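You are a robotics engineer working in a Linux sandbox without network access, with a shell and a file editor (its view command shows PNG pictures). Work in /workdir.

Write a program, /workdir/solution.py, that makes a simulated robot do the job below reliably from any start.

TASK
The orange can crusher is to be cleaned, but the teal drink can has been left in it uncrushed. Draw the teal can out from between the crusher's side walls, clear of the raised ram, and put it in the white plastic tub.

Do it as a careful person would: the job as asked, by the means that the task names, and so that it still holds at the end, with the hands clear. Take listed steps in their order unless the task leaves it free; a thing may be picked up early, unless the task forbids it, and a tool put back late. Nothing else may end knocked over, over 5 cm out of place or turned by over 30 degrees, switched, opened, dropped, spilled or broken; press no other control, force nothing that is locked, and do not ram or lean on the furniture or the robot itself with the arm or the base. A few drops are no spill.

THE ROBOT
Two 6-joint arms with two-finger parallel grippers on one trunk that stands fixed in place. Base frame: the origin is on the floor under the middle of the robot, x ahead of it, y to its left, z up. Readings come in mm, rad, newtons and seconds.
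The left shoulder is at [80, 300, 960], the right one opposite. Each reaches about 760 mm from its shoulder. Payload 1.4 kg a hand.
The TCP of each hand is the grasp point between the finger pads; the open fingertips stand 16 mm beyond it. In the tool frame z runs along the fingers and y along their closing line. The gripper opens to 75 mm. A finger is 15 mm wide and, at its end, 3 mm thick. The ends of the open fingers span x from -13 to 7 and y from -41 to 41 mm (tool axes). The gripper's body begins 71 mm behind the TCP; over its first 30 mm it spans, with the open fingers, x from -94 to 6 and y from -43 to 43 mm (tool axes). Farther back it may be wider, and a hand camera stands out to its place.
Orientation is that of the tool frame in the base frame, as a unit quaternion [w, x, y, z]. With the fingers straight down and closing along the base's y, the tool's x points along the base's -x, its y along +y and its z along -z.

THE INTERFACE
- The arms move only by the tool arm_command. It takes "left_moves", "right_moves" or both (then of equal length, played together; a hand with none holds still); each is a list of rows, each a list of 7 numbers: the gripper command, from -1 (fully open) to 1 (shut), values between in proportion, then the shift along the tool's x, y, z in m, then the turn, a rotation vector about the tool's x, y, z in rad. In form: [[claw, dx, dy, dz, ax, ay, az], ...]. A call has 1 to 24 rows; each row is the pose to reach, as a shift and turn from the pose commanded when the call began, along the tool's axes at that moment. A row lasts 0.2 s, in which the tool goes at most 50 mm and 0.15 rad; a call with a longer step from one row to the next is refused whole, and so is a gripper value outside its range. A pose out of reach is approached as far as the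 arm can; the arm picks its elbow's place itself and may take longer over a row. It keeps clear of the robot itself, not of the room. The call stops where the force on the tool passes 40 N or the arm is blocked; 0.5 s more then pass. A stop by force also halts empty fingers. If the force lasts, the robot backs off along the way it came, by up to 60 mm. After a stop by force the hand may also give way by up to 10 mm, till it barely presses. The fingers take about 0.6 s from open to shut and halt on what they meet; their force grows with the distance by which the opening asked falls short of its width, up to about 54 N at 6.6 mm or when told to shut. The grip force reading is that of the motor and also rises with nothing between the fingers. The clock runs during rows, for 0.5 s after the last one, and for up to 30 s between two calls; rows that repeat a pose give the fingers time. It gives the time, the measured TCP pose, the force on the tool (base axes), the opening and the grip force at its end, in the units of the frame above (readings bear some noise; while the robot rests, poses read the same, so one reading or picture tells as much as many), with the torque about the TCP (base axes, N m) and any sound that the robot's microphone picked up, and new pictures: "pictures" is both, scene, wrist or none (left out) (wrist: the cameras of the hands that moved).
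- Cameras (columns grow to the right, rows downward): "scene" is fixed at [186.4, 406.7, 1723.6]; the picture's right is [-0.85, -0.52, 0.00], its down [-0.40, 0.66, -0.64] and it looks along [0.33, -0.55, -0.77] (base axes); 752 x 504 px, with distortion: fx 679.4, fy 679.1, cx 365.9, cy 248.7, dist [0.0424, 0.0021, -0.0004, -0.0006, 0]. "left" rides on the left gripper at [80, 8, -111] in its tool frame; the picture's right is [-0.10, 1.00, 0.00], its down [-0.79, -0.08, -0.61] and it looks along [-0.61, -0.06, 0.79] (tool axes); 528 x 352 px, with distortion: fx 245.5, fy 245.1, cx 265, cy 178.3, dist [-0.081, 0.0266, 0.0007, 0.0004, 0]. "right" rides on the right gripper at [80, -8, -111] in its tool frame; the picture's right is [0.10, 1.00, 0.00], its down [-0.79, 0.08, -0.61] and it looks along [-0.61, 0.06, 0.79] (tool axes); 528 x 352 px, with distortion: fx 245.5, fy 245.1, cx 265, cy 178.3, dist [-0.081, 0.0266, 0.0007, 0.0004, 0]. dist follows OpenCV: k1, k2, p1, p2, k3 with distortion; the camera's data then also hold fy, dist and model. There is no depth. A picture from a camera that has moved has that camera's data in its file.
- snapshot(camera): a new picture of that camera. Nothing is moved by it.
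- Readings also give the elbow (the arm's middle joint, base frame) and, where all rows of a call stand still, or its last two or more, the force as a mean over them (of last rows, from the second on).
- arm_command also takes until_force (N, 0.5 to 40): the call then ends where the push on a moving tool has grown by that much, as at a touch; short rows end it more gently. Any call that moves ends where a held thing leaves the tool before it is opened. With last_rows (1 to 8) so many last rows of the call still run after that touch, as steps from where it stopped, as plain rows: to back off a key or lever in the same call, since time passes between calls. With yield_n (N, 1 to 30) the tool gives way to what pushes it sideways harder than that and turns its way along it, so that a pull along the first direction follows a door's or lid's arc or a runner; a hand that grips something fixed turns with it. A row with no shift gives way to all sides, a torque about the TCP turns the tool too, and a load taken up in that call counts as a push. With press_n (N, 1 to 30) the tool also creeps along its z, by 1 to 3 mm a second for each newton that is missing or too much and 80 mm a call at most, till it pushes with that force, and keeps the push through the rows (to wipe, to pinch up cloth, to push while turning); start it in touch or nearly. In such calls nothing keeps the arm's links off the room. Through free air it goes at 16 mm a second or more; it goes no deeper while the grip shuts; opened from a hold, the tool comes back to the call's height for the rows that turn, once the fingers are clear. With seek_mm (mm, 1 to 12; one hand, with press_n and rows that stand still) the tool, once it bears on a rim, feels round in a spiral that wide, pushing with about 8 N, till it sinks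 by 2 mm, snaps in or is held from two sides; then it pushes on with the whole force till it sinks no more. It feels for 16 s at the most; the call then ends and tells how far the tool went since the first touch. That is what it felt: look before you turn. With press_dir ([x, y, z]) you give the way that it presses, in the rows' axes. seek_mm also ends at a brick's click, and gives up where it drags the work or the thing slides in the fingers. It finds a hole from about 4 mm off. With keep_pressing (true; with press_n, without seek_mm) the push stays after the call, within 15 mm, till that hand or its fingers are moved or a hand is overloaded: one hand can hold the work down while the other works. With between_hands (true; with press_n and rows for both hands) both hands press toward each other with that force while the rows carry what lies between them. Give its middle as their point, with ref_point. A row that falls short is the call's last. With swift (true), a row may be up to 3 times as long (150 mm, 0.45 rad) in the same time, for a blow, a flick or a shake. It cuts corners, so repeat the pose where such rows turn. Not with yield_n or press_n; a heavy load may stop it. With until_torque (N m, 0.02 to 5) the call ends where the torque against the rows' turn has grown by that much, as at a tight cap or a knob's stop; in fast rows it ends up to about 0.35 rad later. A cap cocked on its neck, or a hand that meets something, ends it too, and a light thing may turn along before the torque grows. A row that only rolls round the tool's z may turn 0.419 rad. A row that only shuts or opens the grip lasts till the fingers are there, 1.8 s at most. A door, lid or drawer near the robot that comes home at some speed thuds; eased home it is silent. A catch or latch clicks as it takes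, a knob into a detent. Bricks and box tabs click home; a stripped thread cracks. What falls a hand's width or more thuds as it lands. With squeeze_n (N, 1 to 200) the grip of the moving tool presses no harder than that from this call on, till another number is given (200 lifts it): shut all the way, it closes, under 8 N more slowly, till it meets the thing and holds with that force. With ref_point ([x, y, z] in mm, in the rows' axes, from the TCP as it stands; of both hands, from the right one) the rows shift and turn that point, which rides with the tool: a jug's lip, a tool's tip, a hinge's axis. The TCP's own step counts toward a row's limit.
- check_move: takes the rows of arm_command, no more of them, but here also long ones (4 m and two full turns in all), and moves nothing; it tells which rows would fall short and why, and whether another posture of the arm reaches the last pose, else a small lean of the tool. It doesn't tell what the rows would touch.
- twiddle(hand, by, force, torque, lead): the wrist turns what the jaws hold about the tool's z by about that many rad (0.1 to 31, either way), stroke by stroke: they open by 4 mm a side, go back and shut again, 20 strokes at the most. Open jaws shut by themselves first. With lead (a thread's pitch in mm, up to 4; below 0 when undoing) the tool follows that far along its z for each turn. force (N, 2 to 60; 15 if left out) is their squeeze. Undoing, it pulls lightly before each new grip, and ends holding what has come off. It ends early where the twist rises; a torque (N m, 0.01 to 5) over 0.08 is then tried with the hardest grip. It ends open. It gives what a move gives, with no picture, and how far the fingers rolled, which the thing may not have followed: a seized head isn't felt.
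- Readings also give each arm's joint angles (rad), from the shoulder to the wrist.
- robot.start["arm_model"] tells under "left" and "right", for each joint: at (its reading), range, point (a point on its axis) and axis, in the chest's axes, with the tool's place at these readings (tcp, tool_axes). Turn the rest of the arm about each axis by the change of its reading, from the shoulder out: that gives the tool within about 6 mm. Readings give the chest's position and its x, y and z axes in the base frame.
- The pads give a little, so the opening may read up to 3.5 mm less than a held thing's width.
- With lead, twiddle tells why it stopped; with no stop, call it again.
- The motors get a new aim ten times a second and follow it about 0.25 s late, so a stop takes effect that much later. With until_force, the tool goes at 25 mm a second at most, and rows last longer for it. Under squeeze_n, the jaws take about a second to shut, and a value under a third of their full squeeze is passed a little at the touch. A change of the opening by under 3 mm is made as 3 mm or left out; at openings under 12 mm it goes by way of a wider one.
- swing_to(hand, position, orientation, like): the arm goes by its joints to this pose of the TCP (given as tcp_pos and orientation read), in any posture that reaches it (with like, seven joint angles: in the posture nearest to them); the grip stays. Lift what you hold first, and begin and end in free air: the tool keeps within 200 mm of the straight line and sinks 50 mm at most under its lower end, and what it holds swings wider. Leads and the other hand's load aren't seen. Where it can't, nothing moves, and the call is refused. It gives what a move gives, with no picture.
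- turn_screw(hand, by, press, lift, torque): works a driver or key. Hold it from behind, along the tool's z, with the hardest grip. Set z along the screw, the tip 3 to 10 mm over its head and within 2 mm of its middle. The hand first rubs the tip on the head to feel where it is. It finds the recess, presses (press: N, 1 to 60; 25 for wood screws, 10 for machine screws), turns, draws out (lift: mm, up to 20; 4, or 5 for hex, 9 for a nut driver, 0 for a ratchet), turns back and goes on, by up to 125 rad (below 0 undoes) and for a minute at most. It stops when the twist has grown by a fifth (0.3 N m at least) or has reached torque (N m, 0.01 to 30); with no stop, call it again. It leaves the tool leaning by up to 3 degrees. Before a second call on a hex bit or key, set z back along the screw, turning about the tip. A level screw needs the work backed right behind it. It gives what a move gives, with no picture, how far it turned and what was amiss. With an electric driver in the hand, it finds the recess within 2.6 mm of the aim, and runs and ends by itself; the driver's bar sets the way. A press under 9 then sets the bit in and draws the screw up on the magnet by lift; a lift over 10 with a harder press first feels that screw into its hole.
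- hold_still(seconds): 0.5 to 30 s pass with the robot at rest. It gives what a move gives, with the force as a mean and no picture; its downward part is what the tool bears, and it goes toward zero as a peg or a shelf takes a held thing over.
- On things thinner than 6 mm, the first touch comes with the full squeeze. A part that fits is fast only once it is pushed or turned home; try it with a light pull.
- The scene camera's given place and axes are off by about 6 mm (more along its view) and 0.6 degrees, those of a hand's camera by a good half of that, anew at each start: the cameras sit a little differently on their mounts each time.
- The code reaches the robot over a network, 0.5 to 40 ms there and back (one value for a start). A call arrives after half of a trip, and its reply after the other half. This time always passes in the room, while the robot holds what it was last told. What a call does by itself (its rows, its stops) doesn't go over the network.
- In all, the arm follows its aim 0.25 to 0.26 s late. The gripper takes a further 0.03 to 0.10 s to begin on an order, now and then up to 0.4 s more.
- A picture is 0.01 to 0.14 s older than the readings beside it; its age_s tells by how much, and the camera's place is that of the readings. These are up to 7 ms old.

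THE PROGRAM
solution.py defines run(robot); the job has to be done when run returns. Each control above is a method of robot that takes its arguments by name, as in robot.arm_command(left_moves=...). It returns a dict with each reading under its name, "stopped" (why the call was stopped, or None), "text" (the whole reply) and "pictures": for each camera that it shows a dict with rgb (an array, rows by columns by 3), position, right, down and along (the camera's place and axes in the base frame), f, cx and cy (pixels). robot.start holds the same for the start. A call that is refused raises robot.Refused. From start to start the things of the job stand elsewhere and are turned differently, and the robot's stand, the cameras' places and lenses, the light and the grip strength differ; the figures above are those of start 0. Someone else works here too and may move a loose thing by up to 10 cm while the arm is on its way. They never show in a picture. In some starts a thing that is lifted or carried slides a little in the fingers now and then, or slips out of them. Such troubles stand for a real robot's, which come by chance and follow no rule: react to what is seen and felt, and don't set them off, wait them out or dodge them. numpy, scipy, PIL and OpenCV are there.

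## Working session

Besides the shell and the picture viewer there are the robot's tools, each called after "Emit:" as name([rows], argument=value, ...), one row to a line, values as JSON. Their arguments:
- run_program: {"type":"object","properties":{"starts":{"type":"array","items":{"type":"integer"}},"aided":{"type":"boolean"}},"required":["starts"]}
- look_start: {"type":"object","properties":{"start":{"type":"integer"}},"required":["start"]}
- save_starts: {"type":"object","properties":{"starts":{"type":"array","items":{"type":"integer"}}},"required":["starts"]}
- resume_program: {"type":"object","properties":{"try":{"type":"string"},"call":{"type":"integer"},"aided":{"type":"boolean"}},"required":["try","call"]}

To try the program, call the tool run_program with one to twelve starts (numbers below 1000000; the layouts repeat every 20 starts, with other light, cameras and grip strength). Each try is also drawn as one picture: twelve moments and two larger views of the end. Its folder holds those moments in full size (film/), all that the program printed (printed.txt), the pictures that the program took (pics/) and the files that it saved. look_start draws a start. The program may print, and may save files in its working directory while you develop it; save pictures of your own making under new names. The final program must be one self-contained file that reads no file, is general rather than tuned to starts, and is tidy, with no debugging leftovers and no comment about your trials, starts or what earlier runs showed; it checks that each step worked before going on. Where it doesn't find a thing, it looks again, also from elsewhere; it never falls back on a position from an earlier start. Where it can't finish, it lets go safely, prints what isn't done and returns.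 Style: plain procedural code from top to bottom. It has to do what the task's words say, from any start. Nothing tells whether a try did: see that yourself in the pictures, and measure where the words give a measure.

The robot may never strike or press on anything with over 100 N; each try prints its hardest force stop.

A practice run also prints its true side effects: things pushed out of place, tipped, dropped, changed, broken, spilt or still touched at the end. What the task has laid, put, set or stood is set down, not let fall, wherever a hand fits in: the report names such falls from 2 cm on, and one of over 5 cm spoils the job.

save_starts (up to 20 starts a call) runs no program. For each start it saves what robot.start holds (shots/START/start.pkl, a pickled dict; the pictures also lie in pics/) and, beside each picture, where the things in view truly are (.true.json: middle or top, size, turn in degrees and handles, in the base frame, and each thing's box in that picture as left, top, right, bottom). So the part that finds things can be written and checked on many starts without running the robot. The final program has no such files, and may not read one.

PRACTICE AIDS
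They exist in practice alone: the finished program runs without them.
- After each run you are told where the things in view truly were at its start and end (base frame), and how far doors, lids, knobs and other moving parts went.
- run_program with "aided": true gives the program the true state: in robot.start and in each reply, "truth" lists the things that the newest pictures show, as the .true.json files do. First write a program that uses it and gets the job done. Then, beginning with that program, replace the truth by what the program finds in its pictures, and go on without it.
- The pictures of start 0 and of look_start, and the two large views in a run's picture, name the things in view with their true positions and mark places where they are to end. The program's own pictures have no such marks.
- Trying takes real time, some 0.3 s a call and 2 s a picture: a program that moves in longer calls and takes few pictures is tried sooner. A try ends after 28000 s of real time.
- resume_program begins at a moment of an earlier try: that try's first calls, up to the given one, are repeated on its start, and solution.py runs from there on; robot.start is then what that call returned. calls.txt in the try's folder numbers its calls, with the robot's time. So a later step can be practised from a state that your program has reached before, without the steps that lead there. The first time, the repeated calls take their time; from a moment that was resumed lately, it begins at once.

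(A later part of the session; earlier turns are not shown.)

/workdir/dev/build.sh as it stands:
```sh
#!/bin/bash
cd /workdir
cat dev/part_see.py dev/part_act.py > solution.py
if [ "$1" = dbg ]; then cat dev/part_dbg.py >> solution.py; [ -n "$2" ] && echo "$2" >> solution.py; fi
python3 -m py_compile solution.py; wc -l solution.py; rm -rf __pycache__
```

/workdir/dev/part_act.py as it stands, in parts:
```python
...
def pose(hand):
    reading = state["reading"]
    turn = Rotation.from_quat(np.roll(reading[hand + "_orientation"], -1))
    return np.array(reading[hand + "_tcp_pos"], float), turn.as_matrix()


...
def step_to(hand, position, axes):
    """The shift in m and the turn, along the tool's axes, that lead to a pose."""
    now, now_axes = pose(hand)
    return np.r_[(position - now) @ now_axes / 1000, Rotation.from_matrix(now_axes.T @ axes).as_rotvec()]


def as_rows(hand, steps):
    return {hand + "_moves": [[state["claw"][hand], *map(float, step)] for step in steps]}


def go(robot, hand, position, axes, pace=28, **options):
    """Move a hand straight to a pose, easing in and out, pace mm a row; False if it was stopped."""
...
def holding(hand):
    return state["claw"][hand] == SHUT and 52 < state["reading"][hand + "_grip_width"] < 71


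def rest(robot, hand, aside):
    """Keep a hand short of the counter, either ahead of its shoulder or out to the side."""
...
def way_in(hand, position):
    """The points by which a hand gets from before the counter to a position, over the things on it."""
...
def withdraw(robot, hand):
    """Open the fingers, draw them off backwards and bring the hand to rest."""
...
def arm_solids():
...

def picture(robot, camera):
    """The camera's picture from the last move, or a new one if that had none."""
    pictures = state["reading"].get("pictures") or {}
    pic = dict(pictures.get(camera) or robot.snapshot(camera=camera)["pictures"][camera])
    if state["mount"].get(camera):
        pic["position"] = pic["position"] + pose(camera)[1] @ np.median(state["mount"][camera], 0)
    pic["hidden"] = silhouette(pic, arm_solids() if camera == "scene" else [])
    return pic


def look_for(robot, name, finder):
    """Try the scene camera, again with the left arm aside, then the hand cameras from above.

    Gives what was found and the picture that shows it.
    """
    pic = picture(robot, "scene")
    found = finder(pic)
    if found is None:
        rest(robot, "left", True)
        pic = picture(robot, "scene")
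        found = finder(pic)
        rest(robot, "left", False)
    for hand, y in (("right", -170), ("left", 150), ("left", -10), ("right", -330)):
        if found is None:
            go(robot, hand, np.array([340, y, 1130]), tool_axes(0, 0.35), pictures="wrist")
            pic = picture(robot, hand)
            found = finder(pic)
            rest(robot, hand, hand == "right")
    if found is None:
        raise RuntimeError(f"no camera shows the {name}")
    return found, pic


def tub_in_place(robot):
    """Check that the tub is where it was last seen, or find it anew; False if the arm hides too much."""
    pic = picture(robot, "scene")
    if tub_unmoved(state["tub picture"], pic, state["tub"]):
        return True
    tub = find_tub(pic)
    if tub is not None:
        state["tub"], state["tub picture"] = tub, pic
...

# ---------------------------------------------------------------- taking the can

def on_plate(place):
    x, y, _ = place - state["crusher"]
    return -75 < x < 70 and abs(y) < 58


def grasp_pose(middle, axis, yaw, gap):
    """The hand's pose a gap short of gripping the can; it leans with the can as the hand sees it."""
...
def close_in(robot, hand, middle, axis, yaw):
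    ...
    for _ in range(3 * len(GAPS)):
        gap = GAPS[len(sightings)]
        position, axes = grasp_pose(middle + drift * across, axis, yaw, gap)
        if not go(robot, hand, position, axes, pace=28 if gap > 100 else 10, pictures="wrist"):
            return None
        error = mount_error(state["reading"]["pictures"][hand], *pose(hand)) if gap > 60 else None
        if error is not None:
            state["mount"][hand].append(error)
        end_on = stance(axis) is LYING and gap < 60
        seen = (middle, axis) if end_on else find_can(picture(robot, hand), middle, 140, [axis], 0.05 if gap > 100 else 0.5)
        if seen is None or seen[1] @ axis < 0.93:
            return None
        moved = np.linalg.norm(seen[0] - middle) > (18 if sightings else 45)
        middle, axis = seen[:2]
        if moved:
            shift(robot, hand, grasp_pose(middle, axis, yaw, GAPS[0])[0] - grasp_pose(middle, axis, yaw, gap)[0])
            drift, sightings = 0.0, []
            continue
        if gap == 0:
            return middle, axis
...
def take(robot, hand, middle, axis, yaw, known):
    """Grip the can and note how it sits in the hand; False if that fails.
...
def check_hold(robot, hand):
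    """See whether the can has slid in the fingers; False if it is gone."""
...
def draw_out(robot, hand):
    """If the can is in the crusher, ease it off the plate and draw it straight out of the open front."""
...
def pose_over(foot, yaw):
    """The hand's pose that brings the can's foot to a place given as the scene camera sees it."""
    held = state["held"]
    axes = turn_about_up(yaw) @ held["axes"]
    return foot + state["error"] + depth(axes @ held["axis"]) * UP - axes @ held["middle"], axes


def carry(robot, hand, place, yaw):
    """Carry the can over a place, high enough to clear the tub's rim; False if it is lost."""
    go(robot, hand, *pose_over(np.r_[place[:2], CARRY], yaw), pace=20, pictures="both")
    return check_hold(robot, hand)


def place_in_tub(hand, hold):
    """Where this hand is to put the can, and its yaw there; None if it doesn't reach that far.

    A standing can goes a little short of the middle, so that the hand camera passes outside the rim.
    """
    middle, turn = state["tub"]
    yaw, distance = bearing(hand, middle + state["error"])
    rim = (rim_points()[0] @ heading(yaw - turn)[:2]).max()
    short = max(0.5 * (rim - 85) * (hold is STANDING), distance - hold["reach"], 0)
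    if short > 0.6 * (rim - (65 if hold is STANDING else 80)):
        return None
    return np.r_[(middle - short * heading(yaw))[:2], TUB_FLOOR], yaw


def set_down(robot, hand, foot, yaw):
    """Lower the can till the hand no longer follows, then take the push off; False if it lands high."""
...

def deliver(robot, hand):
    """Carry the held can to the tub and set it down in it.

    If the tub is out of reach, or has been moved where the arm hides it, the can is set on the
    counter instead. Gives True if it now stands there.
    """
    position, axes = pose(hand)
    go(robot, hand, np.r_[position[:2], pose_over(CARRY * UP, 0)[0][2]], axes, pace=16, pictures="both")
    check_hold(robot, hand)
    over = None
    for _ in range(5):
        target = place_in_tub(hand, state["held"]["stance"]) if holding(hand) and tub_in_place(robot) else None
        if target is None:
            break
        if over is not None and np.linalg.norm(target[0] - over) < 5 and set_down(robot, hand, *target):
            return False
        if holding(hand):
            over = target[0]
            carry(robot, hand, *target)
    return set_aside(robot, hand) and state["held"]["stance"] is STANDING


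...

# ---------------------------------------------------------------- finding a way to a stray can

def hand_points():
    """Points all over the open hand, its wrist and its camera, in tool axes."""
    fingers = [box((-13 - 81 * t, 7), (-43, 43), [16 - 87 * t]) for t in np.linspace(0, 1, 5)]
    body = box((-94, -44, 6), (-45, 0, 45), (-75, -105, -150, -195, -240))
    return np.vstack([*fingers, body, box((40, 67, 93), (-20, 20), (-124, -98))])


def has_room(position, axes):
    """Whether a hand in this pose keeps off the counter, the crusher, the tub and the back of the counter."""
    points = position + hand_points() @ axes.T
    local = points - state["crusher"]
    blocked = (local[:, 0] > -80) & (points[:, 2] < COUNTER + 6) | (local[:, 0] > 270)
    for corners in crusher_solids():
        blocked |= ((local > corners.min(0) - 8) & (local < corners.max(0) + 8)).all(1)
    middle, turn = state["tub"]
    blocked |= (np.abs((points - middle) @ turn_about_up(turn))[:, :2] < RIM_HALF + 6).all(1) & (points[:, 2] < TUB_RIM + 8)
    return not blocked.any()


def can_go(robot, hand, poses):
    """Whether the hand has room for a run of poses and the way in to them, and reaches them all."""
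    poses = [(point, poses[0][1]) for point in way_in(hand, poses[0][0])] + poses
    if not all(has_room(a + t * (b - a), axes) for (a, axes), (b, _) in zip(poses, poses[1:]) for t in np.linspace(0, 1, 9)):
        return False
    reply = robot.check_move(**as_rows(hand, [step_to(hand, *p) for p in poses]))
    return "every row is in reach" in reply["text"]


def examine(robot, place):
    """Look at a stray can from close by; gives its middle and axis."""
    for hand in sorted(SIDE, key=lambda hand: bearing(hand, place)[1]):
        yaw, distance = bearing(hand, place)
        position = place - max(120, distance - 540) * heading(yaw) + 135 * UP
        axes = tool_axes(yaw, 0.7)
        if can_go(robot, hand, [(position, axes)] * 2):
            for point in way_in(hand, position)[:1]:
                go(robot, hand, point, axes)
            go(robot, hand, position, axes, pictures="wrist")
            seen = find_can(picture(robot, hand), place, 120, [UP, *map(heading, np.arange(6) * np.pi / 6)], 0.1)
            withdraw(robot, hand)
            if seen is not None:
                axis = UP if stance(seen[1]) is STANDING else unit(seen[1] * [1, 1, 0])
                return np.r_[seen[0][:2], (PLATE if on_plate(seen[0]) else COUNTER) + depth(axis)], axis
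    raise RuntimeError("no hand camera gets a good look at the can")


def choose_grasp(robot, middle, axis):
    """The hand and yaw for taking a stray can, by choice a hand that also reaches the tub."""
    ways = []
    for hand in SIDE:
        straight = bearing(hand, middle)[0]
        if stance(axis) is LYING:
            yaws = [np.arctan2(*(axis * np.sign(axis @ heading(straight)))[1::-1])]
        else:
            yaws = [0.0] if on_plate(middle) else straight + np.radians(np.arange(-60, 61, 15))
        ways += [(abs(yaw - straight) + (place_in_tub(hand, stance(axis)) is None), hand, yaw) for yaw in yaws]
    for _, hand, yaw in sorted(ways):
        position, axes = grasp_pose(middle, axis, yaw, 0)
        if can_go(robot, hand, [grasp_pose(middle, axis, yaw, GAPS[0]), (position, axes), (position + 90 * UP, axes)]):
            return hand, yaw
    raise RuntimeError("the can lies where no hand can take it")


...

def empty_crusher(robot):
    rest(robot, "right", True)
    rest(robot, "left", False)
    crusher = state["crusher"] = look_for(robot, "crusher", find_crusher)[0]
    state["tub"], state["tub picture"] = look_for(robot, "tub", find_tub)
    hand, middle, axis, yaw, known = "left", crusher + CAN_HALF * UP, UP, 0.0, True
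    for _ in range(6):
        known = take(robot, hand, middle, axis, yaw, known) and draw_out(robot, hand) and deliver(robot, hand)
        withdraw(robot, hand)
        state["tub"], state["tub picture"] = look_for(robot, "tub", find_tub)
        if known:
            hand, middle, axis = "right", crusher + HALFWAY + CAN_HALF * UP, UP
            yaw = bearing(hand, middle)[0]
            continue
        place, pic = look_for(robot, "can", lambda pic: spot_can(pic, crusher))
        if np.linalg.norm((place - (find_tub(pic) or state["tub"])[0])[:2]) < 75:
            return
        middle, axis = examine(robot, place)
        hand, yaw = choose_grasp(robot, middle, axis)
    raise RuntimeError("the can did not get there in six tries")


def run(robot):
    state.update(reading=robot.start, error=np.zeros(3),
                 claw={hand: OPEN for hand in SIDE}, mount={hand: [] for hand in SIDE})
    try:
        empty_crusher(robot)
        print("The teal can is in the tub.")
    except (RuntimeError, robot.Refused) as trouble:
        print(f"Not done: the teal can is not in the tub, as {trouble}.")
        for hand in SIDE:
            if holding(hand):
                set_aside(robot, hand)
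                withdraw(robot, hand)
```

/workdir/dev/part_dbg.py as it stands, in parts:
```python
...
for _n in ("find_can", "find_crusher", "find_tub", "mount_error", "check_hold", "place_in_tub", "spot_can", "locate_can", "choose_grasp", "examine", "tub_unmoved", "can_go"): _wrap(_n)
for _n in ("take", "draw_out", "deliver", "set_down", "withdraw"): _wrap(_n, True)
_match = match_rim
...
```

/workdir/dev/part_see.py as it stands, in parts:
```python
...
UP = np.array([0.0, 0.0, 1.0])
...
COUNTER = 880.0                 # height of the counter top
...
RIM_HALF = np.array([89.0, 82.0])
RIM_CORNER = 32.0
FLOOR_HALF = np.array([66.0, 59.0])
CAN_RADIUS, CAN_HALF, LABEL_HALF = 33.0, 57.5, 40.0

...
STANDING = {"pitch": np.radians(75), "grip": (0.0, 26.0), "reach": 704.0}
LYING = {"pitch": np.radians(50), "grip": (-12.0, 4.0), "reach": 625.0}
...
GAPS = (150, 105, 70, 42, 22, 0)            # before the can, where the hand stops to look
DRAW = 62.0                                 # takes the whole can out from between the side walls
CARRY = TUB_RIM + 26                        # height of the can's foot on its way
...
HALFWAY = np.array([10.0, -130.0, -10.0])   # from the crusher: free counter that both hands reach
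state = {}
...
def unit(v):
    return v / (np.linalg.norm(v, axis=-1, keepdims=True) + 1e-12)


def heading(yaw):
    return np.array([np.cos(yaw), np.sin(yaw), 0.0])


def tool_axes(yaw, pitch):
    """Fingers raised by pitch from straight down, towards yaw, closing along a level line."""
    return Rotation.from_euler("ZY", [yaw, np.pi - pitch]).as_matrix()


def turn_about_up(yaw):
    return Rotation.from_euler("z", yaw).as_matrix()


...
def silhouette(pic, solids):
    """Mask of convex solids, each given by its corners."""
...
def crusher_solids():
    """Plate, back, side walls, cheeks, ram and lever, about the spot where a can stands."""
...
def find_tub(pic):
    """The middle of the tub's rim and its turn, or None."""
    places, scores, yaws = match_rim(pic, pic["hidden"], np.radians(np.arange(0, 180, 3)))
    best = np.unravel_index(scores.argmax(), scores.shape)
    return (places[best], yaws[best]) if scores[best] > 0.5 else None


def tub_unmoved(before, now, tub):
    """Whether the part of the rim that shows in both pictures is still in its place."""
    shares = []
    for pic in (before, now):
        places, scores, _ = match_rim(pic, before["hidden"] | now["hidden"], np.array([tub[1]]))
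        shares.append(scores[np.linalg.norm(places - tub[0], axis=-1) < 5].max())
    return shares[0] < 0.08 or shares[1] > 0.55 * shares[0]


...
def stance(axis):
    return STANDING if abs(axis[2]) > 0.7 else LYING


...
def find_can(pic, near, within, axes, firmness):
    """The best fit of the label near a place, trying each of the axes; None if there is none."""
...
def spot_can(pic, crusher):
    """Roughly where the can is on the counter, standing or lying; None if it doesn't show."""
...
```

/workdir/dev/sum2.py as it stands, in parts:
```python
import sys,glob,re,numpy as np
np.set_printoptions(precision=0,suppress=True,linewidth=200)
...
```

```bash
cd /workdir; sed -i 's/> place_in_tub \\\[/> place_in_tub \\(\\[/' dev/sum2.py; python3 dev/sum2.py 008; for s in 23 26 43; do echo == $s; grep -o "T:can \[[^]]*\] [0-9]* T:tub \[[^]]*\]" runs/008_start$s/log.txt | uniq | tr '\n' ';' | sed 's/T:can//g; s/T:tub//g; s/\.0//g'; echo; done; sed -n '/## take right/,$p' runs/008_start43/log.txt | cut -c1-200 | tail -45
```

```text
23: T24,6,15 23,7,16 23,11,16 T22,8,16 22,10,16 23,13,16 | plan [-11.  -3.] got [-2. 10.] diff [ 9. 13.] tilt 0 tubmove [0. 0.] mounts 6 minshare 0.56 none 0 
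26: T28,5,14 27,7,15 27,9,16 T30,1,10 29,3,12 29,6,12 | plan [-10.   1.] got [-21.  -8.] diff [-11.  -9.] tilt 0 tubmove [0. 0.] mounts 8 minshare 0.57 none 0 
34: T25,7,15 25,8,16 26,7,15 | plan [-10.   8.] got [-4. -3.] diff [  6. -11.] tilt 0 tubmove [0. 0.] mounts 3 minshare 0.55 none 0 
35: T29,7,14 28,7,15 29,4,12 | plan [-8.  6.] got [-11.  23.] diff [-3. 16.] tilt 0 tubmove [0. 0.] mounts 3 minshare 0.48 none 0 
36: T30,4,14 29,4,14 29,5,16 T23,8,15 22,11,16 23,8,14 | plan [-9.  1.] got [-7. -6.] diff [ 2. -7.] tilt 0 tubmove [0. 0.] mounts 5 minshare 0.61 none 0 
37: T30,7,14 30,9,15 30,7,15 | plan [-4.  4.] got [7. 8.] diff [11.  4.] tilt 0 tubmove [0. 0.] mounts 3 minshare 0.52 none 0 
38: T29,6,14 29,7,15 29,8,15 | plan [-9.  7.] got [-7.  9.] diff [2. 2.] tilt 0 tubmove [0. 0.] mounts 3 minshare 0.73 none 0 
39: T25,5,15 24,7,16 24,8,16 T24,6,15 25,7,14 25,7,13 | plan [-8. -1.] got [-23.  -7.] diff [-15.  -6.] tilt 0 tubmove [0. 0.] mounts 6 minshare 0.59 none 0 
40: T25,7,16 24,8,16 25,6,16 | plan [-7.  6.] got [-5. 16.] diff [ 2. 10.] tilt 0 tubmove [0. 0.] mounts 3 minshare 0.54 none 0 
41: T25,7,15 25,8,16 25,8,16 | plan [-8.  7.] got [-6. 12.] diff [2. 5.] tilt 0 tubmove [0. 0.] mounts 3 minshare 0.50 none 0 
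42: T26,7,14 26,8,15 26,7,16 | plan [-9.  5.] got [-5. 10.] diff [4. 5.] tilt 0 tubmove [0. 0.] mounts 3 minshare 0.57 none 0 
43: T22,8,15 22,9,16 21,9,17 T26,6,15 25,7,16 26,11,13 | plan [-11.  -4.] got [-10.   0.] diff [1. 4.] tilt 0 tubmove [ 21. -48.] mounts 6 minshare 0.50 none 0 
== 23
 [565, 180, 947] 0  [607, -167, 912]; [502, 184, 1024] 2  [607, -167, 912]; [572, 52, 1039] 1  [607, -167, 912]; [569, 48, 937] 0  [607, -167, 912]; [612, 24, 937] 0  [607, -167, 912]; [645, 6, 937] 0  [607, -167, 912]; [645, 8, 1005] 2  [607, -167, 912]; [604, -153, 1038] 2  [607, -167, 912]; [605, -157, 941] 0  [607, -167, 912];
== 26
 [515, 130, 947] 0  [570, -214, 912]; [456, 134, 1019] 1  [570, -214, 912]; [525, 2, 1042] 1  [570, -214, 912]; [524, 1, 937] 0  [570, -214, 912]; [526, -48, 937] 0  [570, -214, 912]; [526, -64, 937] 0  [570, -214, 912]; [527, -63, 1016] 1  [570, -214, 912]; [551, -218, 1032] 1  [570, -214, 912]; [549, -222, 941] 0  [570, -214, 912];
== 43
 [565, 180, 947] 0  [607, -167, 912]; [504, 182, 1020] 2  [607, -167, 912]; [573, 51, 1041] 2  [607, -167, 912]; [574, 46, 937] 0  [607, -167, 912]; [574, 46, 937] 0  [628, -215, 912]; [577, 45, 1008] 2  [628, -215, 912]; [618, -211, 1031] 1  [628, -215, 912]; [618, -215, 941] 0  [628, -215, 912];
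## draw_out right
   > draw_out True 
## deliver right
38  r t54.1 by [ 0.  0. 91.] at [ 576.6   45.5 1047.5] miss [  3.6  -1.5 -19.6] F [-4. -3. -4.] w 63.9/13 T:can [577.0, 45.0, 1008.0] 2 T:tub [628.0, -215.0, 912.0] 0
   > find_can ([ 577.2   46.1 1021.6] [-0.01 -0.04  1.  ] 0.89) 
   > check_hold True {middle:[24.9 -0.   7.2] axis:[-0.96 -0.01 -0.28]} err[-6.9 20.7 11.2]
   > rim 0.98 next 0.39 [ 616. -186.] local 0.98
   > rim 0.98 next 0.40 [ 636. -234.] local 0.03
   > tub_unmoved False 
   > rim 0.98 next 0.40 [ 636. -234.] local 0.14
   > find_tub ([ 636. -234.  945.] 0.89) 
   > place_in_tub ([ 624.7 -235.7  884. ] 0.15) 
39  r t57.9 by [  39.7 -261.3   19.7] at [ 617.  -213.2 1068.7] miss [0.7 2.6 1.5] F [6. 2. 0.] w 63.9/13 T:can [618.0, -211.0, 1031.0] 1 T:tub [628.0, -215.0, 912.0] 0
   > find_can ([ 622.1 -211.8 1041.1] [-0.01 -0.02  1.  ] 0.70) 
   > check_hold True {middle:[25.9 -0.  11. ] axis:[-0.97  0.01 -0.22]} err[-6.9 20.7 11.2]
   > rim 0.57 next 0.22 [ 638. -232.] local 0.57
   > rim 0.37 next 0.19 [ 638. -232.] local 0.37
   > tub_unmoved True 
   > place_in_tub ([ 624.7 -235.7  884. ] 0.15) 
## set_down right [ 624.7 -235.7  884. ] 0.15
40  r t59.4 by [ -4.2  -3.2 -22. ] at [ 612.5 -217.8 1050.8] miss [-0.3 -1.4  4.1] F [4. 1. 0.] w 63.9/13
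41  r t60.8 by [  0.3   1.4 -22. ] at [ 610.8 -216.6 1041.2] miss [-2.  -0.2 12.4] F [ 0. -0.  4.] w 63.9/13
42  r t62.1 by [  2.    0.2 -22. ] at [ 614.4 -217.2 1017.1] miss [ 1.6 -0.8 -2.1] F [1. 1. 4.] w 63.9/14
43  r t63.4 by [ -1.6   0.8 -22. ] at [ 612.6 -216.9  996.3] miss [-0.2 -0.5  1.2] F [ 1. -0.  2.] w 63.9/13
44  r t64.4 by [ 0.2  0.5 -8. ] at [ 612.  -217.   987.4] miss [-0.8 -0.6 -0.9] F [-4.  0.  2.] w 63.9/14
45  r t65.5 by [ 0.8  0.6 -8. ] at [ 614.1 -216.9  979.2] miss [ 1.3 -0.5 -0.2] F [1. 0. 3.] w 63.9/14
46  r t66.5 by [-1.3  0.5 -8. ] at [ 615.2 -215.1  978.8] miss [2.4 1.3 7.6] F [ 1. -1.  3.] w 63.9/14
47  r t67.4 by [-2.4 -1.3 -8. ] at [ 614.7 -215.4  978.5] miss [1.9 1.  7.7] F [0. 1. 4.] w 63.9/14
48  r t68.3 by [-0.  -0.  12.2] at [ 614.7 -216.2  979.4] miss [  0.   -0.8 -11.3] F [ 1.  0. -2.] w 63.9/13
   > set_down True 
   > deliver False 
## withdraw right
49  r t69.4 by [0. 0. 0.] at [ 611.6 -216.8  970.9] miss [-3.1 -0.6 -8.5] F [-1.  0. -1.] w 74.9/0
50  r t71.2 by [-57.7  -9.4  38.6] at [ 555.3 -225.3 1008.9] miss [ 1.4  0.9 -0.6] F [ 4.  1. -0.] w 74.9/0
51  r t72.1 by [ 0.   0.  51.1] at [ 553.3 -225.  1053.3] miss [-2.   0.3 -6.7] F [-4. -1. -3.] w 74.9/0
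52  r t73.4 by [-97.8 -15.3   6.7] at [ 458.2 -240.6 1069.5] miss [ 2.7 -0.3  9.5] F [6. 2. 2.] w 74.9/0
53  r t77.5 by [-188.2 -239.4 -139.5] at [ 268.3 -479.1  928.4] miss [-1.7  0.9 -1.6] F [-2.  3. -1.] w 74.9/0
   > withdraw None 
54 snapshot T:can [618.0, -215.0, 941.0] 0 T:tub [628.0, -215.0, 912.0] 0
   > rim 0.98 next 0.39 [ 636. -232.] local 0.98
   > find_tub ([ 636. -232.  945.] 0.89) 
55 snapshot T:can [618.0, -215.0, 941.0] 0 T:tub [628.0, -215.0, 912.0] 0
   > spot_can [ 616.3 -234.6  935. ] 
   > rim 0.98 next 0.39 [ 636. -232.] local 0.98
   > find_tub ([ 636. -232.  945.] 0.89) 
```

```bash
cd /workdir; python3 - <<'E'
import glob,re
for d in sorted(glob.glob('runs/00[78]_start*')):
    L=open(d+'/log.txt').read()
    print(d[5:], [(a,b) for a,b in re.findall(r'local (\S+)\n.*local (\S+)\n   > tub_unmoved',L)])
E
ls runs/008_start43/pics | tr '\n' ' '
```

```text
007_start0 [('1.00', '1.00')]
007_start2 [('0.86', '0.86')]
007_start7 [('0.97', '0.97'), ('0.97', '0.98'), ('0.76', '0.77')]
008_start23 [('0.80', '0.80'), ('0.51', '0.31'), ('0.67', '0.62')]
008_start26 [('0.84', '0.84'), ('0.26', '0.19'), ('0.66', '0.59')]
008_start34 [('0.70', '0.71'), ('0.61', '0.53')]
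008_start35 [('0.98', '0.98'), ('0.82', '0.70')]
008_start36 [('0.99', '0.99'), ('0.70', '0.54'), ('0.84', '0.76')]
008_start37 [('0.94', '0.93'), ('0.43', '0.31')]
008_start38 [('0.99', '0.75'), ('0.73', '0.63')]
008_start39 [('0.91', '0.91'), ('0.91', '0.95'), ('0.55', '0.51')]
008_start40 [('0.92', '0.92'), ('0.73', '0.70')]
008_start41 [('0.98', '0.98'), ('0.83', '0.81')]
008_start42 [('0.99', '0.99'), ('0.80', '0.77')]
008_start43 [('0.98', '0.98'), ('0.98', '0.03'), ('0.57', '0.37')]
000_left.json 000_left.png 000_right.json 000_right.png 000_scene.json 000_scene.png 003_scene.json 003_scene.png 004_scene.json 004_scene.png 005_left.json 005_left.png 006_left.json 006_left.png 007_left.json 007_left.png 009_left.json 009_left.png 010_left.json 010_left.png 011_left.json 011_left.png 016_left.json 016_left.png 016_scene.json 016_scene.png 017_left.json 017_left.png 017_scene.json 017_scene.png 035_scene.json 035_scene.png 036_right.json 036_right.png 037_right.json 037_right.png 039_right.json 039_right.png 040_right.json 040_right.png 041_right.json 041_right.png 042_right.json 042_right.png 045_right.json 045_right.png 045_scene.json 045_scene.png 046_right.json 046_right.png 046_scene.json 046_scene.png 064_scene.json 064_scene.png 065_scene.json 065_scene.png 
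```

```bash
cd /workdir; cp dev/part_act.py dev/part_act_v1.py; python3 - <<'E'
import glob,re,numpy as np
for d in sorted(glob.glob('runs/00[678]_start*')):
    L=open(d+'/log.txt').read()
    s=re.findall(r'spot_can \[(.*?)\]',L); t=re.findall(r'find_tub \(\[(.*?)\]',L)
    if s: print(d[5:], np.linalg.norm((np.array(s[-1].split(),float)-np.array(t[-1].split(),float))[:2]).round(), len(re.findall('spot_can None',L)), end='; ')
E
python3 - <<'E'
p='dev/part_act.py'; s=open(p).read()
def sub(a,b,new):
    global s
    i=s.index(a); j=s.index(b,i) if b else len(s)
    s=s[:i]+new+s[j:]

sub('def picture(robot, camera):','# ---------------------------------------------------------------- taking the can','''def picture(robot, camera):
    """The camera's picture since the last move, with a mask of what the arms hide."""
    pictures = state["reading"]["pictures"] = dict(state["reading"].get("pictures") or {})
    if camera not in pictures:
        pictures[camera] = robot.snapshot(camera=camera)["pictures"][camera]
    pic = dict(pictures[camera])
    if state["mount"].get(camera):
        pic["position"] = pic["position"] + pose(camera)[1] @ np.median(state["mount"][camera], 0)
    pic["hidden"] = silhouette(pic, arm_solids() if camera == "scene" else [])
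    return pic


def look_for(robot, name, finder):
    """Try the scene camera, again with the left arm aside, then the hand cameras from above."""
    found = finder(picture(robot, "scene"))
    if found is None:
        rest(robot, "left", True)
        found = finder(picture(robot, "scene"))
        rest(robot, "left", False)
    for hand, y in (("right", -170), ("left", 150), ("left", -10), ("right", -330)):
        if found is None:
            go(robot, hand, np.array([340, y, 1130]), tool_axes(0, 0.35), pictures="wrist")
            found = finder(picture(robot, hand))
            rest(robot, hand, hand == "right")
    if found is None:
        raise RuntimeError(f"no camera shows the {name}")
    return found


def locate_tub(robot):
    state["tub picture"] = picture(robot, "scene")
    state["tub"] = look_for(robot, "tub", find_tub)


def follow_tub(robot):
    """Check that the tub is where it was last seen, or find it anew; False if the arm hides too much."""
    pic = picture(robot, "scene")
    if tub_unmoved(state["tub picture"], pic, state["tub"]):
        return True
    tub = find_tub(pic)
    if tub is not None:
        state["tub"], state["tub picture"] = tub, pic
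    return tub is not None


''')

s=s.replace('''        end_on = stance(axis) is LYING and gap < 60
        seen = (middle, axis) if end_on else find_can(picture(robot, hand), middle, 140, [axis], 0.05 if gap > 100 else 0.5)
''','''        end_on = stance(axis) is LYING and gap < 60
        firmness = 0.05 if gap > 100 else 0.5
        seen = (middle, axis) if end_on else find_can(picture(robot, hand), middle, 140, [axis], firmness)
''')

sub('def carry(robot, hand, place, yaw):','def place_in_tub','''def lift(robot, hand):
    """Raise the can till its foot clears the tub's rim; False if it is lost."""
    position, axes = pose(hand)
    height = pose_over(CARRY * UP, 0.0)[0][2]
    go(robot, hand, np.r_[position[:2], height], axes, pace=16, pictures="both")
    return check_hold(robot, hand)


def carry(robot, hand, place, yaw):
    """Carry the lifted can over a place; False if the arm is stopped or the can is lost."""
    arrived = go(robot, hand, *pose_over(np.r_[place[:2], CARRY], yaw), pace=20, pictures="both")
    return check_hold(robot, hand) and arrived


''')

sub('def deliver(robot, hand):','# ---------------------------------------------------------------- finding a way','''def put_in_tub(robot, hand):
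    """Carry the held can to the tub and set it down in it; False if this hand can't.

    The tub is checked before setting out and again from above it. If it has gone, or the can lands
    on its rim, the hand goes back to where it hides less, and the tub is found anew.
    """
    if not lift(robot, hand):
        return False
    start, last = pose(hand), np.zeros(3)
    for _ in range(4):
        target = place_in_tub(hand, state["held"]["stance"]) if follow_tub(robot) else None
        if target is None:
            return False
        if carry(robot, hand, *target):
            seen_twice = np.linalg.norm(target[0] - last) < 5
            in_place = seen_twice or tub_unmoved(state["tub picture"], picture(robot, "scene"), state["tub"])
            if in_place and set_down(robot, hand, *target):
                return True
        if not (holding(hand) and lift(robot, hand)):
            return False
        go(robot, hand, *start, pace=20, pictures="both")
        last = target[0]
    return False


def set_aside(robot, hand):
    """Set the held can on the counter between the crusher and the tub; gives the place, or None."""
    foot = state["crusher"] + HALFWAY
    away = (foot - state["tub"][0]) * [1, 1, 0]
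    foot = foot + np.clip(150 - np.linalg.norm(away), 0, 30) * unit(away)
    done = holding(hand) and carry(robot, hand, foot, 0.0) and set_down(robot, hand, foot, 0.0)
    return foot if done else None


''')

sub('def has_room(position, axes):','def examine','''def has_room(position, axes):
    """Whether a hand in this pose keeps off the counter, the crusher, the tub and the back of the counter."""
    points = position + hand_points() @ axes.T
    local = points - state["crusher"]
    blocked = (local[:, 0] > -80) & (points[:, 2] < COUNTER + 6) | (local[:, 0] > 270)
    for corners in crusher_solids():
        blocked |= ((local > corners.min(0) - 8) & (local < corners.max(0) + 8)).all(1)
    middle, turn = state["tub"]
    local = (points - middle) @ turn_about_up(turn)
    blocked |= (np.abs(local[:, :2]) < RIM_HALF + 6).all(1) & (local[:, 2] < 8)
    return not blocked.any()


def can_go(robot, hand, positions, axes):
    """Whether the hand has room for a run of positions and the way in to them, and reaches them all."""
    positions = way_in(hand, positions[0]) + positions
    path = [a + t * (b - a) for a, b in zip(positions, positions[1:]) for t in np.linspace(0, 1, 9)]
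    if not all(has_room(point, axes) for point in path):
        return False
    reply = robot.check_move(**as_rows(hand, [step_to(hand, point, axes) for point in positions]))
    return "every row is in reach" in reply["text"]


''')
s=s.replace("can_go(robot, hand, [(position, axes)] * 2)","can_go(robot, hand, [position], axes)")
s=s.replace('''        if can_go(robot, hand, [grasp_pose(middle, axis, yaw, GAPS[0]), (position, axes), (position + 90 * UP, axes)]):
''','''        lifted = position + 90 * UP - DRAW * on_plate(middle) * heading(0)
        if can_go(robot, hand, [grasp_pose(middle, axis, yaw, GAPS[0])[0], position, lifted], axes):
''')
s=s.replace('"""The hand and yaw for taking a stray can, by choice a hand that also reaches the tub."""','"""The hand and yaw for taking the can, by choice a hand that also reaches the tub."""')
s=s.replace("finding a way to a stray can","taking the can up again")

sub('def empty_crusher(robot):','def run(robot):','''def empty_crusher(robot):
    rest(robot, "right", True)
    rest(robot, "left", False)
    crusher = state["crusher"] = look_for(robot, "crusher", find_crusher)
    locate_tub(robot)
    hand, yaw, middle, axis, known = "left", 0.0, crusher + CAN_HALF * UP, UP, True
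    for _ in range(6):
        foot = None
        if take(robot, hand, middle, axis, yaw, known) and draw_out(robot, hand) and not put_in_tub(robot, hand):
            foot = set_aside(robot, hand)
        withdraw(robot, hand)
        locate_tub(robot)
        known = foot is not None and stance(axis) is STANDING
        if known:
            middle = foot + CAN_HALF * UP
        else:
            place = look_for(robot, "can", lambda pic: spot_can(pic, crusher))
            if np.linalg.norm((place - state["tub"][0])[:2]) < 75:
                return
            middle, axis = examine(robot, place)
        hand, yaw = choose_grasp(robot, middle, axis)
    raise RuntimeError("the can did not get there in six tries")


''')
open(p,'w').write(s)
p='dev/part_see.py'; s=open(p).read()
s=s.replace("FLOOR_HALF = np.array([66.0, 59.0])\n","").replace("shares[1] > 0.55 * shares[0]","shares[1] > 0.42 * shares[0]")
open(p,'w').write(s)
p='dev/part_dbg.py'; s=open(p).read()
s=s.replace('"deliver", "set_down"','"put_in_tub", "set_aside", "set_down"')
open(p,'w').write(s)
E
echo; awk 'length>120{print FILENAME": "FNR": "length}' dev/part_see.py dev/part_act.py; dev/build.sh dbg '_DROP = (0.42, 0.56)'
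```

```text
006_start21 30.0 0; 006_start22 24.0 0; 006_start23 129.0 0; 006_start24 27.0 0; 006_start25 40.0 0; 006_start26 31.0 0; 006_start28 30.0 0; 006_start29 3.0 0; 006_start30 10.0 0; 006_start31 21.0 0; 006_start32 9.0 0; 006_start33 12.0 0; 007_start7 19.0 0; 008_start23 9.0 0; 008_start26 25.0 0; 008_start34 14.0 0; 008_start35 29.0 0; 008_start36 18.0 0; 008_start37 8.0 0; 008_start38 8.0 0; 008_start39 24.0 0; 008_start40 18.0 0; 008_start41 19.0 0; 008_start42 14.0 0; 008_start43 20.0 0; 
889 solution.py
```

Emit:
run_program(starts=[3,6,7,11,16,19], aided=true)

```text
start 3: the program ran to its end; ended at 59 s after 36 calls; force stops 0; side effects: spent can on the floor; picture: runs/009_start3/film.png
truly, at the start (base frame, mm): empty drink can middle [565.0, 180.0, 947.0], turned 0.0 degrees; food tub middle [607.0, -167.0, 912.0], turned 50.0 degrees; empty tonic bottle middle [600.0, -451.0, 970.0], turned 118.0 degrees; bottle crusher stop button middle [586.0, 500.0, 820.0], slid to -0.0 (shut 0.0, open 4.0); bottle crusher crush button middle [586.0, 580.0, 820.0], slid to -0.0 (shut 0.0, open 4.0); can crusher lever middle [574.0, 180.0, 1168.0], turned to -0.0 degrees (shut 0.0, open 95.0)
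truly, at the end (base frame, mm): food tub middle [607.0, -167.0, 912.0], turned 50.0 degrees; empty tonic bottle middle [600.0, -451.0, 970.0], turned 118.0 degrees; can crusher lever middle [574.0, 180.0, 1168.0], turned to -0.0 degrees (shut 0.0, open 95.0); bottle crusher stop button middle [586.0, 500.0, 820.0], slid to -0.0 (shut 0.0, open 4.0)
truly, parts that move: bottle crusher stop button slides from 0 (shut) to 4 (open) mm: -0 at the start, -0 to -0 on the way, -0 at the end; bottle crusher crush button slides from 0 (shut) to 4 (open) mm: -0 at the start, -0 to -0 on the way, -0 at the end; can crusher lever turns from 0 (shut) to 95 (open) degrees: -0 at the start, -0 to -0 on the way, -0 at the end
Not done: the teal can is not in the tub, as no hand camera gets a good look at the can.

start 6: the program ran to its end; ended at 61 s after 38 calls; force stops 0; side effects: spent can on the floor; spent can was dropped, not set down; empty drink can was let fall 94 cm into its place; picture: runs/009_start6/film.png
truly, at the start (base frame, mm): empty drink can middle [515.0, 130.0, 947.0], turned 0.0 degrees; food tub middle [570.0, -214.0, 912.0], turned 124.0 degrees; bottle crusher stop button middle [536.0, 450.0, 820.0], slid to -0.0 (shut 0.0, open 4.0); empty tonic bottle middle [550.0, -501.0, 970.0], turned 118.0 degrees; bottle crusher crush button middle [536.0, 530.0, 820.0], slid to -0.0 (shut 0.0, open 4.0); can crusher lever middle [524.0, 130.0, 1168.0], turned to -0.0 degrees (shut 0.0, open 95.0); bottle crusher lid middle [671.0, 570.0, 940.0], turned to -0.0 degrees (shut 0.0, open 95.0); empty drink can middle [839.0, -252.0, 937.0], turned 8.0 degrees; empty ale bottle middle [828.0, -396.0, 992.0], turned -28.0 degrees
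truly, at the end (base frame, mm): food tub middle [570.0, -214.0, 912.0], turned 124.0 degrees; empty tonic bottle middle [550.0, -501.0, 970.0], turned 118.0 degrees; bottle crusher stop button middle [536.0, 450.0, 820.0], slid to -0.0 (shut 0.0, open 4.0); can crusher lever middle [524.0, 130.0, 1168.0], turned to -0.0 degrees (shut 0.0, open 95.0); bottle crusher crush button middle [536.0, 530.0, 820.0], slid to -0.0 (shut 0.0, open 4.0); bottle crusher lid middle [671.0, 570.0, 940.0], turned to -0.0 degrees (shut 0.0, open 95.0)
truly, parts that move: bottle crusher stop button slides from 0 (shut) to 4 (open) mm: -0 at the start, -0 to -0 on the way, -0 at the end; bottle crusher crush button slides from 0 (shut) to 4 (open) mm: -0 at the start, -0 to -0 on the way, -0 at the end; can crusher lever turns from 0 (shut) to 95 (open) degrees: -0 at the start, -0 to -0 on the way, -0 at the end; bottle crusher lid turns from 0 (shut) to 95 (open) degrees: -0 at the start, -0 to -0 on the way, -0 at the end
Not done: the teal can is not in the tub, as no hand camera gets a good look at the can.

start 7: the program ran to its end; ended at 54 s after 31 calls; force stops 0; side effects: spent can on the floor; picture: runs/009_start7/film.png
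truly, at the start (base frame, mm): empty drink can middle [515.0, 180.0, 947.0], turned 0.0 degrees; food tub middle [638.0, -165.0, 912.0], turned 66.0 degrees; empty tonic bottle middle [550.0, -451.0, 970.0], turned 118.0 degrees; bottle crusher stop button middle [536.0, 500.0, 820.0], slid to -0.0 (shut 0.0, open 4.0); bottle crusher crush button middle [536.0, 580.0, 820.0], slid to -0.0 (shut 0.0, open 4.0); can crusher lever middle [524.0, 180.0, 1168.0], turned to -0.0 degrees (shut 0.0, open 95.0); empty ale bottle middle [828.0, -346.0, 992.0], turned -28.0 degrees
truly, at the end (base frame, mm): food tub middle [638.0, -165.0, 912.0], turned 66.0 degrees; empty tonic bottle middle [550.0, -451.0, 970.0], turned 118.0 degrees; can crusher lever middle [524.0, 180.0, 1168.0], turned to -0.0 degrees (shut 0.0, open 95.0); bottle crusher stop button middle [536.0, 500.0, 820.0], slid to -0.0 (shut 0.0, open 4.0); bottle crusher crush button middle [536.0, 580.0, 820.0], slid to -0.0 (shut 0.0, open 4.0)
truly, parts that move: bottle crusher stop button slides from 0 (shut) to 4 (open) mm: -0 at the start, -0 to -0 on the way, -0 at the end; bottle crusher crush button slides from 0 (shut) to 4 (open) mm: -0 at the start, -0 to -0 on the way, -0 at the end; can crusher lever turns from 0 (shut) to 95 (open) degrees: -0 at the start, -0 to -0 on the way, -0 at the end
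Not done: the teal can is not in the tub, as no camera shows the can.

start 11: the program ran to its end; ended at 88 s after 57 calls; force stops 0; side effects: none; picture: runs/009_start11/film.png
truly, at the start (base frame, mm): empty drink can middle [565.0, 180.0, 947.0], turned 0.0 degrees; food tub middle [675.0, -133.0, 912.0], turned -129.0 degrees; empty tonic bottle middle [600.0, -451.0, 970.0], turned 118.0 degrees; bottle crusher stop button middle [586.0, 500.0, 820.0], slid to -0.0 (shut 0.0, open 4.0); bottle crusher crush button middle [586.0, 580.0, 820.0], slid to -0.0 (shut 0.0, open 4.0); can crusher lever middle [574.0, 180.0, 1168.0], turned to -0.0 degrees (shut 0.0, open 95.0)
truly, at the end (base frame, mm): empty drink can middle [658.0, -135.0, 941.0], turned 17.0 degrees; food tub middle [675.0, -133.0, 912.0], turned -129.0 degrees; empty tonic bottle middle [600.0, -451.0, 970.0], turned 118.0 degrees; can crusher lever middle [574.0, 180.0, 1168.0], turned to -0.0 degrees (shut 0.0, open 95.0)
truly, parts that move: bottle crusher stop button slides from 0 (shut) to 4 (open) mm: -0 at the start, -0 to -0 on the way, -0 at the end; bottle crusher crush button slides from 0 (shut) to 4 (open) mm: -0 at the start, -0 to -0 on the way, -0 at the end; can crusher lever turns from 0 (shut) to 95 (open) degrees: -0 at the start, -0 to -0 on the way, -0 at the end
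The teal can is in the tub.

start 16: the program ran to its end; ended at 76 s after 44 calls; force stops 0; side effects: spent can on the floor; picture: runs/009_start16/film.png
truly, at the start (base frame, mm): empty drink can middle [515.0, 130.0, 947.0], turned 0.0 degrees; food tub middle [604.0, -211.0, 912.0], turned 20.0 degrees; bottle crusher stop button middle [536.0, 450.0, 820.0], slid to -0.0 (shut 0.0, open 4.0); empty tonic bottle middle [550.0, -501.0, 970.0], turned 118.0 degrees; bottle crusher crush button middle [536.0, 530.0, 820.0], slid to -0.0 (shut 0.0, open 4.0); can crusher lever middle [524.0, 130.0, 1168.0], turned to -0.0 degrees (shut 0.0, open 95.0); bottle crusher lid middle [671.0, 570.0, 940.0], turned to -0.0 degrees (shut 0.0, open 95.0); empty drink can middle [839.0, -252.0, 937.0], turned 8.0 degrees
truly, at the end (base frame, mm): empty drink can middle [175.0, 567.0, 33.0], turned -101.0 degrees; food tub middle [604.0, -211.0, 912.0], turned 20.0 degrees; empty tonic bottle middle [550.0, -501.0, 970.0], turned 118.0 degrees; bottle crusher stop button middle [536.0, 450.0, 820.0], slid to -0.0 (shut 0.0, open 4.0); can crusher lever middle [524.0, 130.0, 1168.0], turned to -0.0 degrees (shut 0.0, open 95.0); bottle crusher crush button middle [536.0, 530.0, 820.0], slid to -0.0 (shut 0.0, open 4.0); bottle crusher lid middle [671.0, 570.0, 940.0], turned to -0.0 degrees (shut 0.0, open 95.0)
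truly, parts that move: bottle crusher stop button slides from 0 (shut) to 4 (open) mm: -0 at the start, -0 to -0 on the way, -0 at the end; bottle crusher crush button slides from 0 (shut) to 4 (open) mm: -0 at the start, -0 to -0 on the way, -0 at the end; can crusher lever turns from 0 (shut) to 95 (open) degrees: -0 at the start, -0 to -0 on the way, -0 at the end; bottle crusher lid turns from 0 (shut) to 95 (open) degrees: -0 at the start, -0 to -0 on the way, -0 at the end
Not done: the teal can is not in the tub, as no hand camera gets a good look at the can.

start 19: the program ran to its end; ended at 54 s after 31 calls; force stops 0; side effects: spent can on the floor; picture: runs/009_start19/film.png
truly, at the start (base frame, mm): empty drink can middle [515.0, 130.0, 947.0], turned 0.0 degrees; food tub middle [570.0, -210.0, 912.0], turned -56.0 degrees; bottle crusher stop button middle [536.0, 450.0, 820.0], slid to -0.0 (shut 0.0, open 4.0); bottle crusher crush button middle [536.0, 530.0, 820.0], slid to -0.0 (shut 0.0, open 4.0); empty tonic bottle middle [550.0, -501.0, 970.0], turned 118.0 degrees; can crusher lever middle [524.0, 130.0, 1168.0], turned to -0.0 degrees (shut 0.0, open 95.0); bottle crusher lid middle [671.0, 570.0, 940.0], turned to -0.0 degrees (shut 0.0, open 95.0)
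truly, at the end (base frame, mm): food tub middle [570.0, -210.0, 912.0], turned -56.0 degrees; empty tonic bottle middle [550.0, -501.0, 970.0], turned 118.0 degrees; bottle crusher stop button middle [536.0, 450.0, 820.0], slid to -0.0 (shut 0.0, open 4.0); can crusher lever middle [524.0, 130.0, 1168.0], turned to -0.0 degrees (shut 0.0, open 95.0); bottle crusher lid middle [671.0, 570.0, 940.0], turned to -0.0 degrees (shut 0.0, open 95.0)
truly, parts that move: bottle crusher stop button slides from 0 (shut) to 4 (open) mm: -0 at the start, -0 to -0 on the way, -0 at the end; bottle crusher crush button slides from 0 (shut) to 4 (open) mm: -0 at the start, -0 to -0 on the way, -0 at the end; can crusher lever turns from 0 (shut) to 95 (open) degrees: -0 at the start, -0 to -0 on the way, -0 at the end; bottle crusher lid turns from 0 (shut) to 95 (open) degrees: -0 at the start, -0 to -0 on the way, -0 at the end
Not done: the teal can is not in the tub, as no camera shows the can.
```

```bash
cd /workdir; for s in 3 6 16; do echo "=== $s"; sed -n '/induced/,$p' runs/009_start$s/log.txt | grep -v "rim \|find_tub\|withdraw" | sed 's/T:tub.*//; s/miss.*w [0-9./]*//' | cut -c1-200; done
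```

```text
=== 3
!! induced drop at row 4
14  l t21.1 by [  66.9 -127.3    3.9] at [ 582.1   61.4 1052. ]  | heard: thud T:can [200.0, 143.0, 78.0] 116 
   > check_hold False {middle:[22.8 -0.   8. ] axis:[-0.96  0.01 -0.29]} err[  6.1   6.4 -16.6]
   > set_aside None 
15  l t22.1 by [0. 0. 0.] at [ 581.8   61.9 1052.4] 
16  l t23.8 by [-56.9  -0.6  43.9] at [ 529.1   57.3 1091. ] 
17  l t24.7 by [0. 0. 0.] at [ 528.9   56.9 1090.9] 
18  l t26.2 by [-113.6   59.3    0.1] at [ 415.2  115.2 1095.6] 
19  l t28.6 by [ -85.2  184.8 -135.6] at [327.  301.3 960.6] 
20 snapshot 
   > spot_can None 
21  l t31.6 by [-57.  178.7 -30.6] at [268.5 478.4 928.5] 
22 snapshot 
   > spot_can None 
23  l t34.3 by [  61.5 -178.4   31.5] at [331.9 303.3 959.6] 
24  r t37.2 by [ 70.8 309.9 201.2] at [ 332.1 -204.8 1106.8]  
   > spot_can [ 600.6 -446.9  935. ] 
25  r t40.2 by [ -62.1 -275.2 -176.8] at [ 269.3 -477.4  933.1] 
26 check_move every row is in reach
   > can_go True 
27  r t42.5 by [176.7  72.5 136.9] at [ 442.6 -409.  1068.4] 
28  r t43.4 by [42.2 -6.4  1.6] at [ 487.2 -415.4 1072.9]  
   > find_can None 
29  r t44.5 by [0. 0. 0.] at [ 487.2 -415.2 1073.1] 
30  r t46.5 by [-37.9  10.1  70.4] at [ 451.9 -405.3 1135.3] 
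31  r t49.2 by [-181.9  -74.7 -205.3] at [ 272.  -480.3  937.5] 
32 check_move every row is in reach
   > can_go True 
33  l t53.2 by [  45.2 -439.9  110.7] at [ 377.7 -132.2 1062.2]  
   > find_can None 
34  l t54.3 by [0. 0. 0.] at [ 379.5 -134.6 1064.3] 
35  l t55.4 by [-23.2  30.1  71.4] at [ 372.  -124.4 1097.5] 
36  l t59.4 by [ -42.   424.4 -137.5] at [329.1 301.5 961.3] 
=== 6
!! induced drop at row 4
14  l t21.0 by [  66.4 -126.     8.2] at [ 521.4    6.5 1077.7]  | heard: thud 
   > check_hold False {middle:[24.2 -0.   8.4] axis:[-0.96  0.   -0.27]} err[0.5 0.6 9.3]
   > set_aside None 
15  l t21.9 by [0. 0. 0.] at [ 521.4    6.5 1077.8] 
16  l t23.6 by [-58.6   0.5  37.7] at [ 466.7    2.  1111.8] 
17  l t24.6 by [0. 0. 0.] at [ 466.6    2.  1111.8] 
18  l t25.9 by [-83.9  61.6  -0. ] at [ 381.    62.  1114.2] 
19  l t28.6 by [ -51.   238.  -154.2] at [328.6 301.2 962.9] 
20 snapshot 
   > spot_can None 
21  l t31.4 by [-58.6 178.8 -32.9] at [268.6 480.1 927.6] 
22 snapshot 
   > spot_can None 
23  l t34.1 by [  61.4 -180.1   32.4] at [330.2 302.7 960.6] 
24  r t37.0 by [ 70.3 310.  200.9] at [ 330.7 -203.3 1106.8]  
   > spot_can [ 557.7 -507.2  935. ] 
25  r t40.0 by [ -60.7 -276.7 -176.8] at [ 269.9 -480.   934.9] 
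26 check_move every row is in reach
   > can_go True 
27  r t42.1 by [159.4  26.3 135.1] at [ 425.1 -455.7 1062.3] 
28  r t43.0 by [21.8 -5.4  7.7] at [ 447.7 -461.  1072.8]  
   > find_can None 
29  r t44.1 by [0. 0. 0.] at [ 447.8 -460.9 1072.9] 
30  r t46.2 by [-36.3  15.   70.3] at [ 416.  -446.4 1139.2] 
31  r t47.1 by [0. 0. 0.] at [ 416.2 -446.6 1139.6] 
32  r t48.0 by [-0.2  0.2 -0.4] at [ 416.2 -446.6 1139.6] 
33  r t50.6 by [-146.2  -33.4 -209.6] at [ 271.7 -479.3  937.7] 
34 check_move every row is in reach
   > can_go True 
35  l t54.5 by [  13.4 -462.1  110.2] at [ 344.9 -158.5 1073.2]  
   > find_can None 
36  l t55.4 by [0. 0. 0.] at [ 344.9 -158.5 1073.3] 
37  l t56.7 by [-21.3  32.8  70.5] at [ 336.5 -146.6 1091.5] 
38  l t60.6 by [  -6.5  446.6 -131.5] at [332.5 299.5 962.1] 
=== 16
!! induced drop at row 4
14  l t21.8 by [  67.2 -125.2    5.9] at [ 531.9    7.7 1051.9]  | heard: thud 
   > check_hold False {middle:[23.2  0.   7.3] axis:[-0.96  0.   -0.27]} err[ 17.5   9.  -13.3]
   > set_aside None 
15  l t22.7 by [0. 0. 0.] at [ 531.9    7.6 1052. ] 
16  l t24.5 by [-57.4   0.1  42.5] at [ 478.6    3.9 1089.6] 
17  l t25.4 by [0. 0. 0.] at [ 478.7    3.8 1089.4] 
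18  l t27.0 by [-92.1  65.2   0.2] at [ 385.7   70.2 1094. ] 
19  l t29.5 by [ -55.7  229.8 -134. ] at [331.2 302.3 963.6] 
20 snapshot T:can [175.0, 567.0, 33.0] 90 
   > spot_can None 
21  l t32.4 by [-61.2 177.7 -33.6] at [266.9 477.3 925.6] 
22 snapshot T:can [175.0, 567.0, 33.0] 90 
   > spot_can None 
23  l t35.2 by [  63.1 -177.3   34.4] at [330.5 302.  959.3] 
24  r t38.0 by [ 71.5 308.8 202.1] at [ 327.1 -208.9 1106.6]  T:can [175.0, 567.0, 33.0] 90 
   > spot_can None 
25  r t40.9 by [ -57.1 -271.1 -176.6] at [ 273.4 -480.5  933.9] 
26  l t43.1 by [   9.6 -151.8  170.9] at [ 338.7  167.  1113.9]  T:can [175.0, 567.0, 33.0] 90 
   > spot_can None 
27  l t45.2 by [  -8.7  133.  -153.9] at [332.2 300.3 960.5] 
28  l t47.8 by [   7.8 -310.3  169.5] at [ 333.7   55.1 1094.7]  T:can [175.0, 567.0, 33.0] 90 
   > spot_can None 
29  l t50.3 by [  -3.7  244.9 -134.7] at [329.7 300.3 962.2] 
30  r t52.7 by [ 67.  150.4 196.5] at [ 335.7 -341.7 1111.1]  T:can [175.0, 567.0, 33.0] 90 
   > spot_can [ 549.1 -504.5  935. ] 
31  r t55.0 by [ -65.7 -138.3 -181.1] at [ 272.3 -479.1  933.8] 
32 check_move every row is in reach
   > can_go True 
33  r t57.2 by [156.7  24.8 136.2] at [ 425.9 -455.5 1061. ] 
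34  r t58.2 by [12.5 -2.7  9. ] at [ 439.3 -459.5 1072.1]  T:can [175.0, 567.0, 33.0] 90 
   > find_can None 
35  r t59.3 by [0. 0. 0.] at [ 439.7 -459.4 1072.7] 
36  r t61.3 by [-36.2  15.1  70.4] at [ 407.7 -445.2 1137. ] 
37  r t62.2 by [0. 0. 0.] at [ 407.7 -445.2 1137.1] 
38  r t63.2 by [-0.   0.  -0.1] at [ 407.7 -445.2 1137.2] 
39  r t65.5 by [-137.7  -34.8 -207.2] at [ 271.9 -479.8  937.6] 
40 check_move every row is in reach
   > can_go True 
41  l t69.5 by [  11.2 -461.8  108.4] at [ 339.9 -160.6 1079.3]  T:can [175.0, 567.0, 33.0] 90 
   > find_can None 
42  l t70.5 by [0. 0. 0.] at [ 339.8 -160.6 1079.2] 
43  l t71.8 by [-21.4  33.7  69.8] at [ 332.  -147.8 1100.8] 
44  l t75.8 by [  -2.   447.8 -140.8] at [333.2 301.9 960.5] 
```

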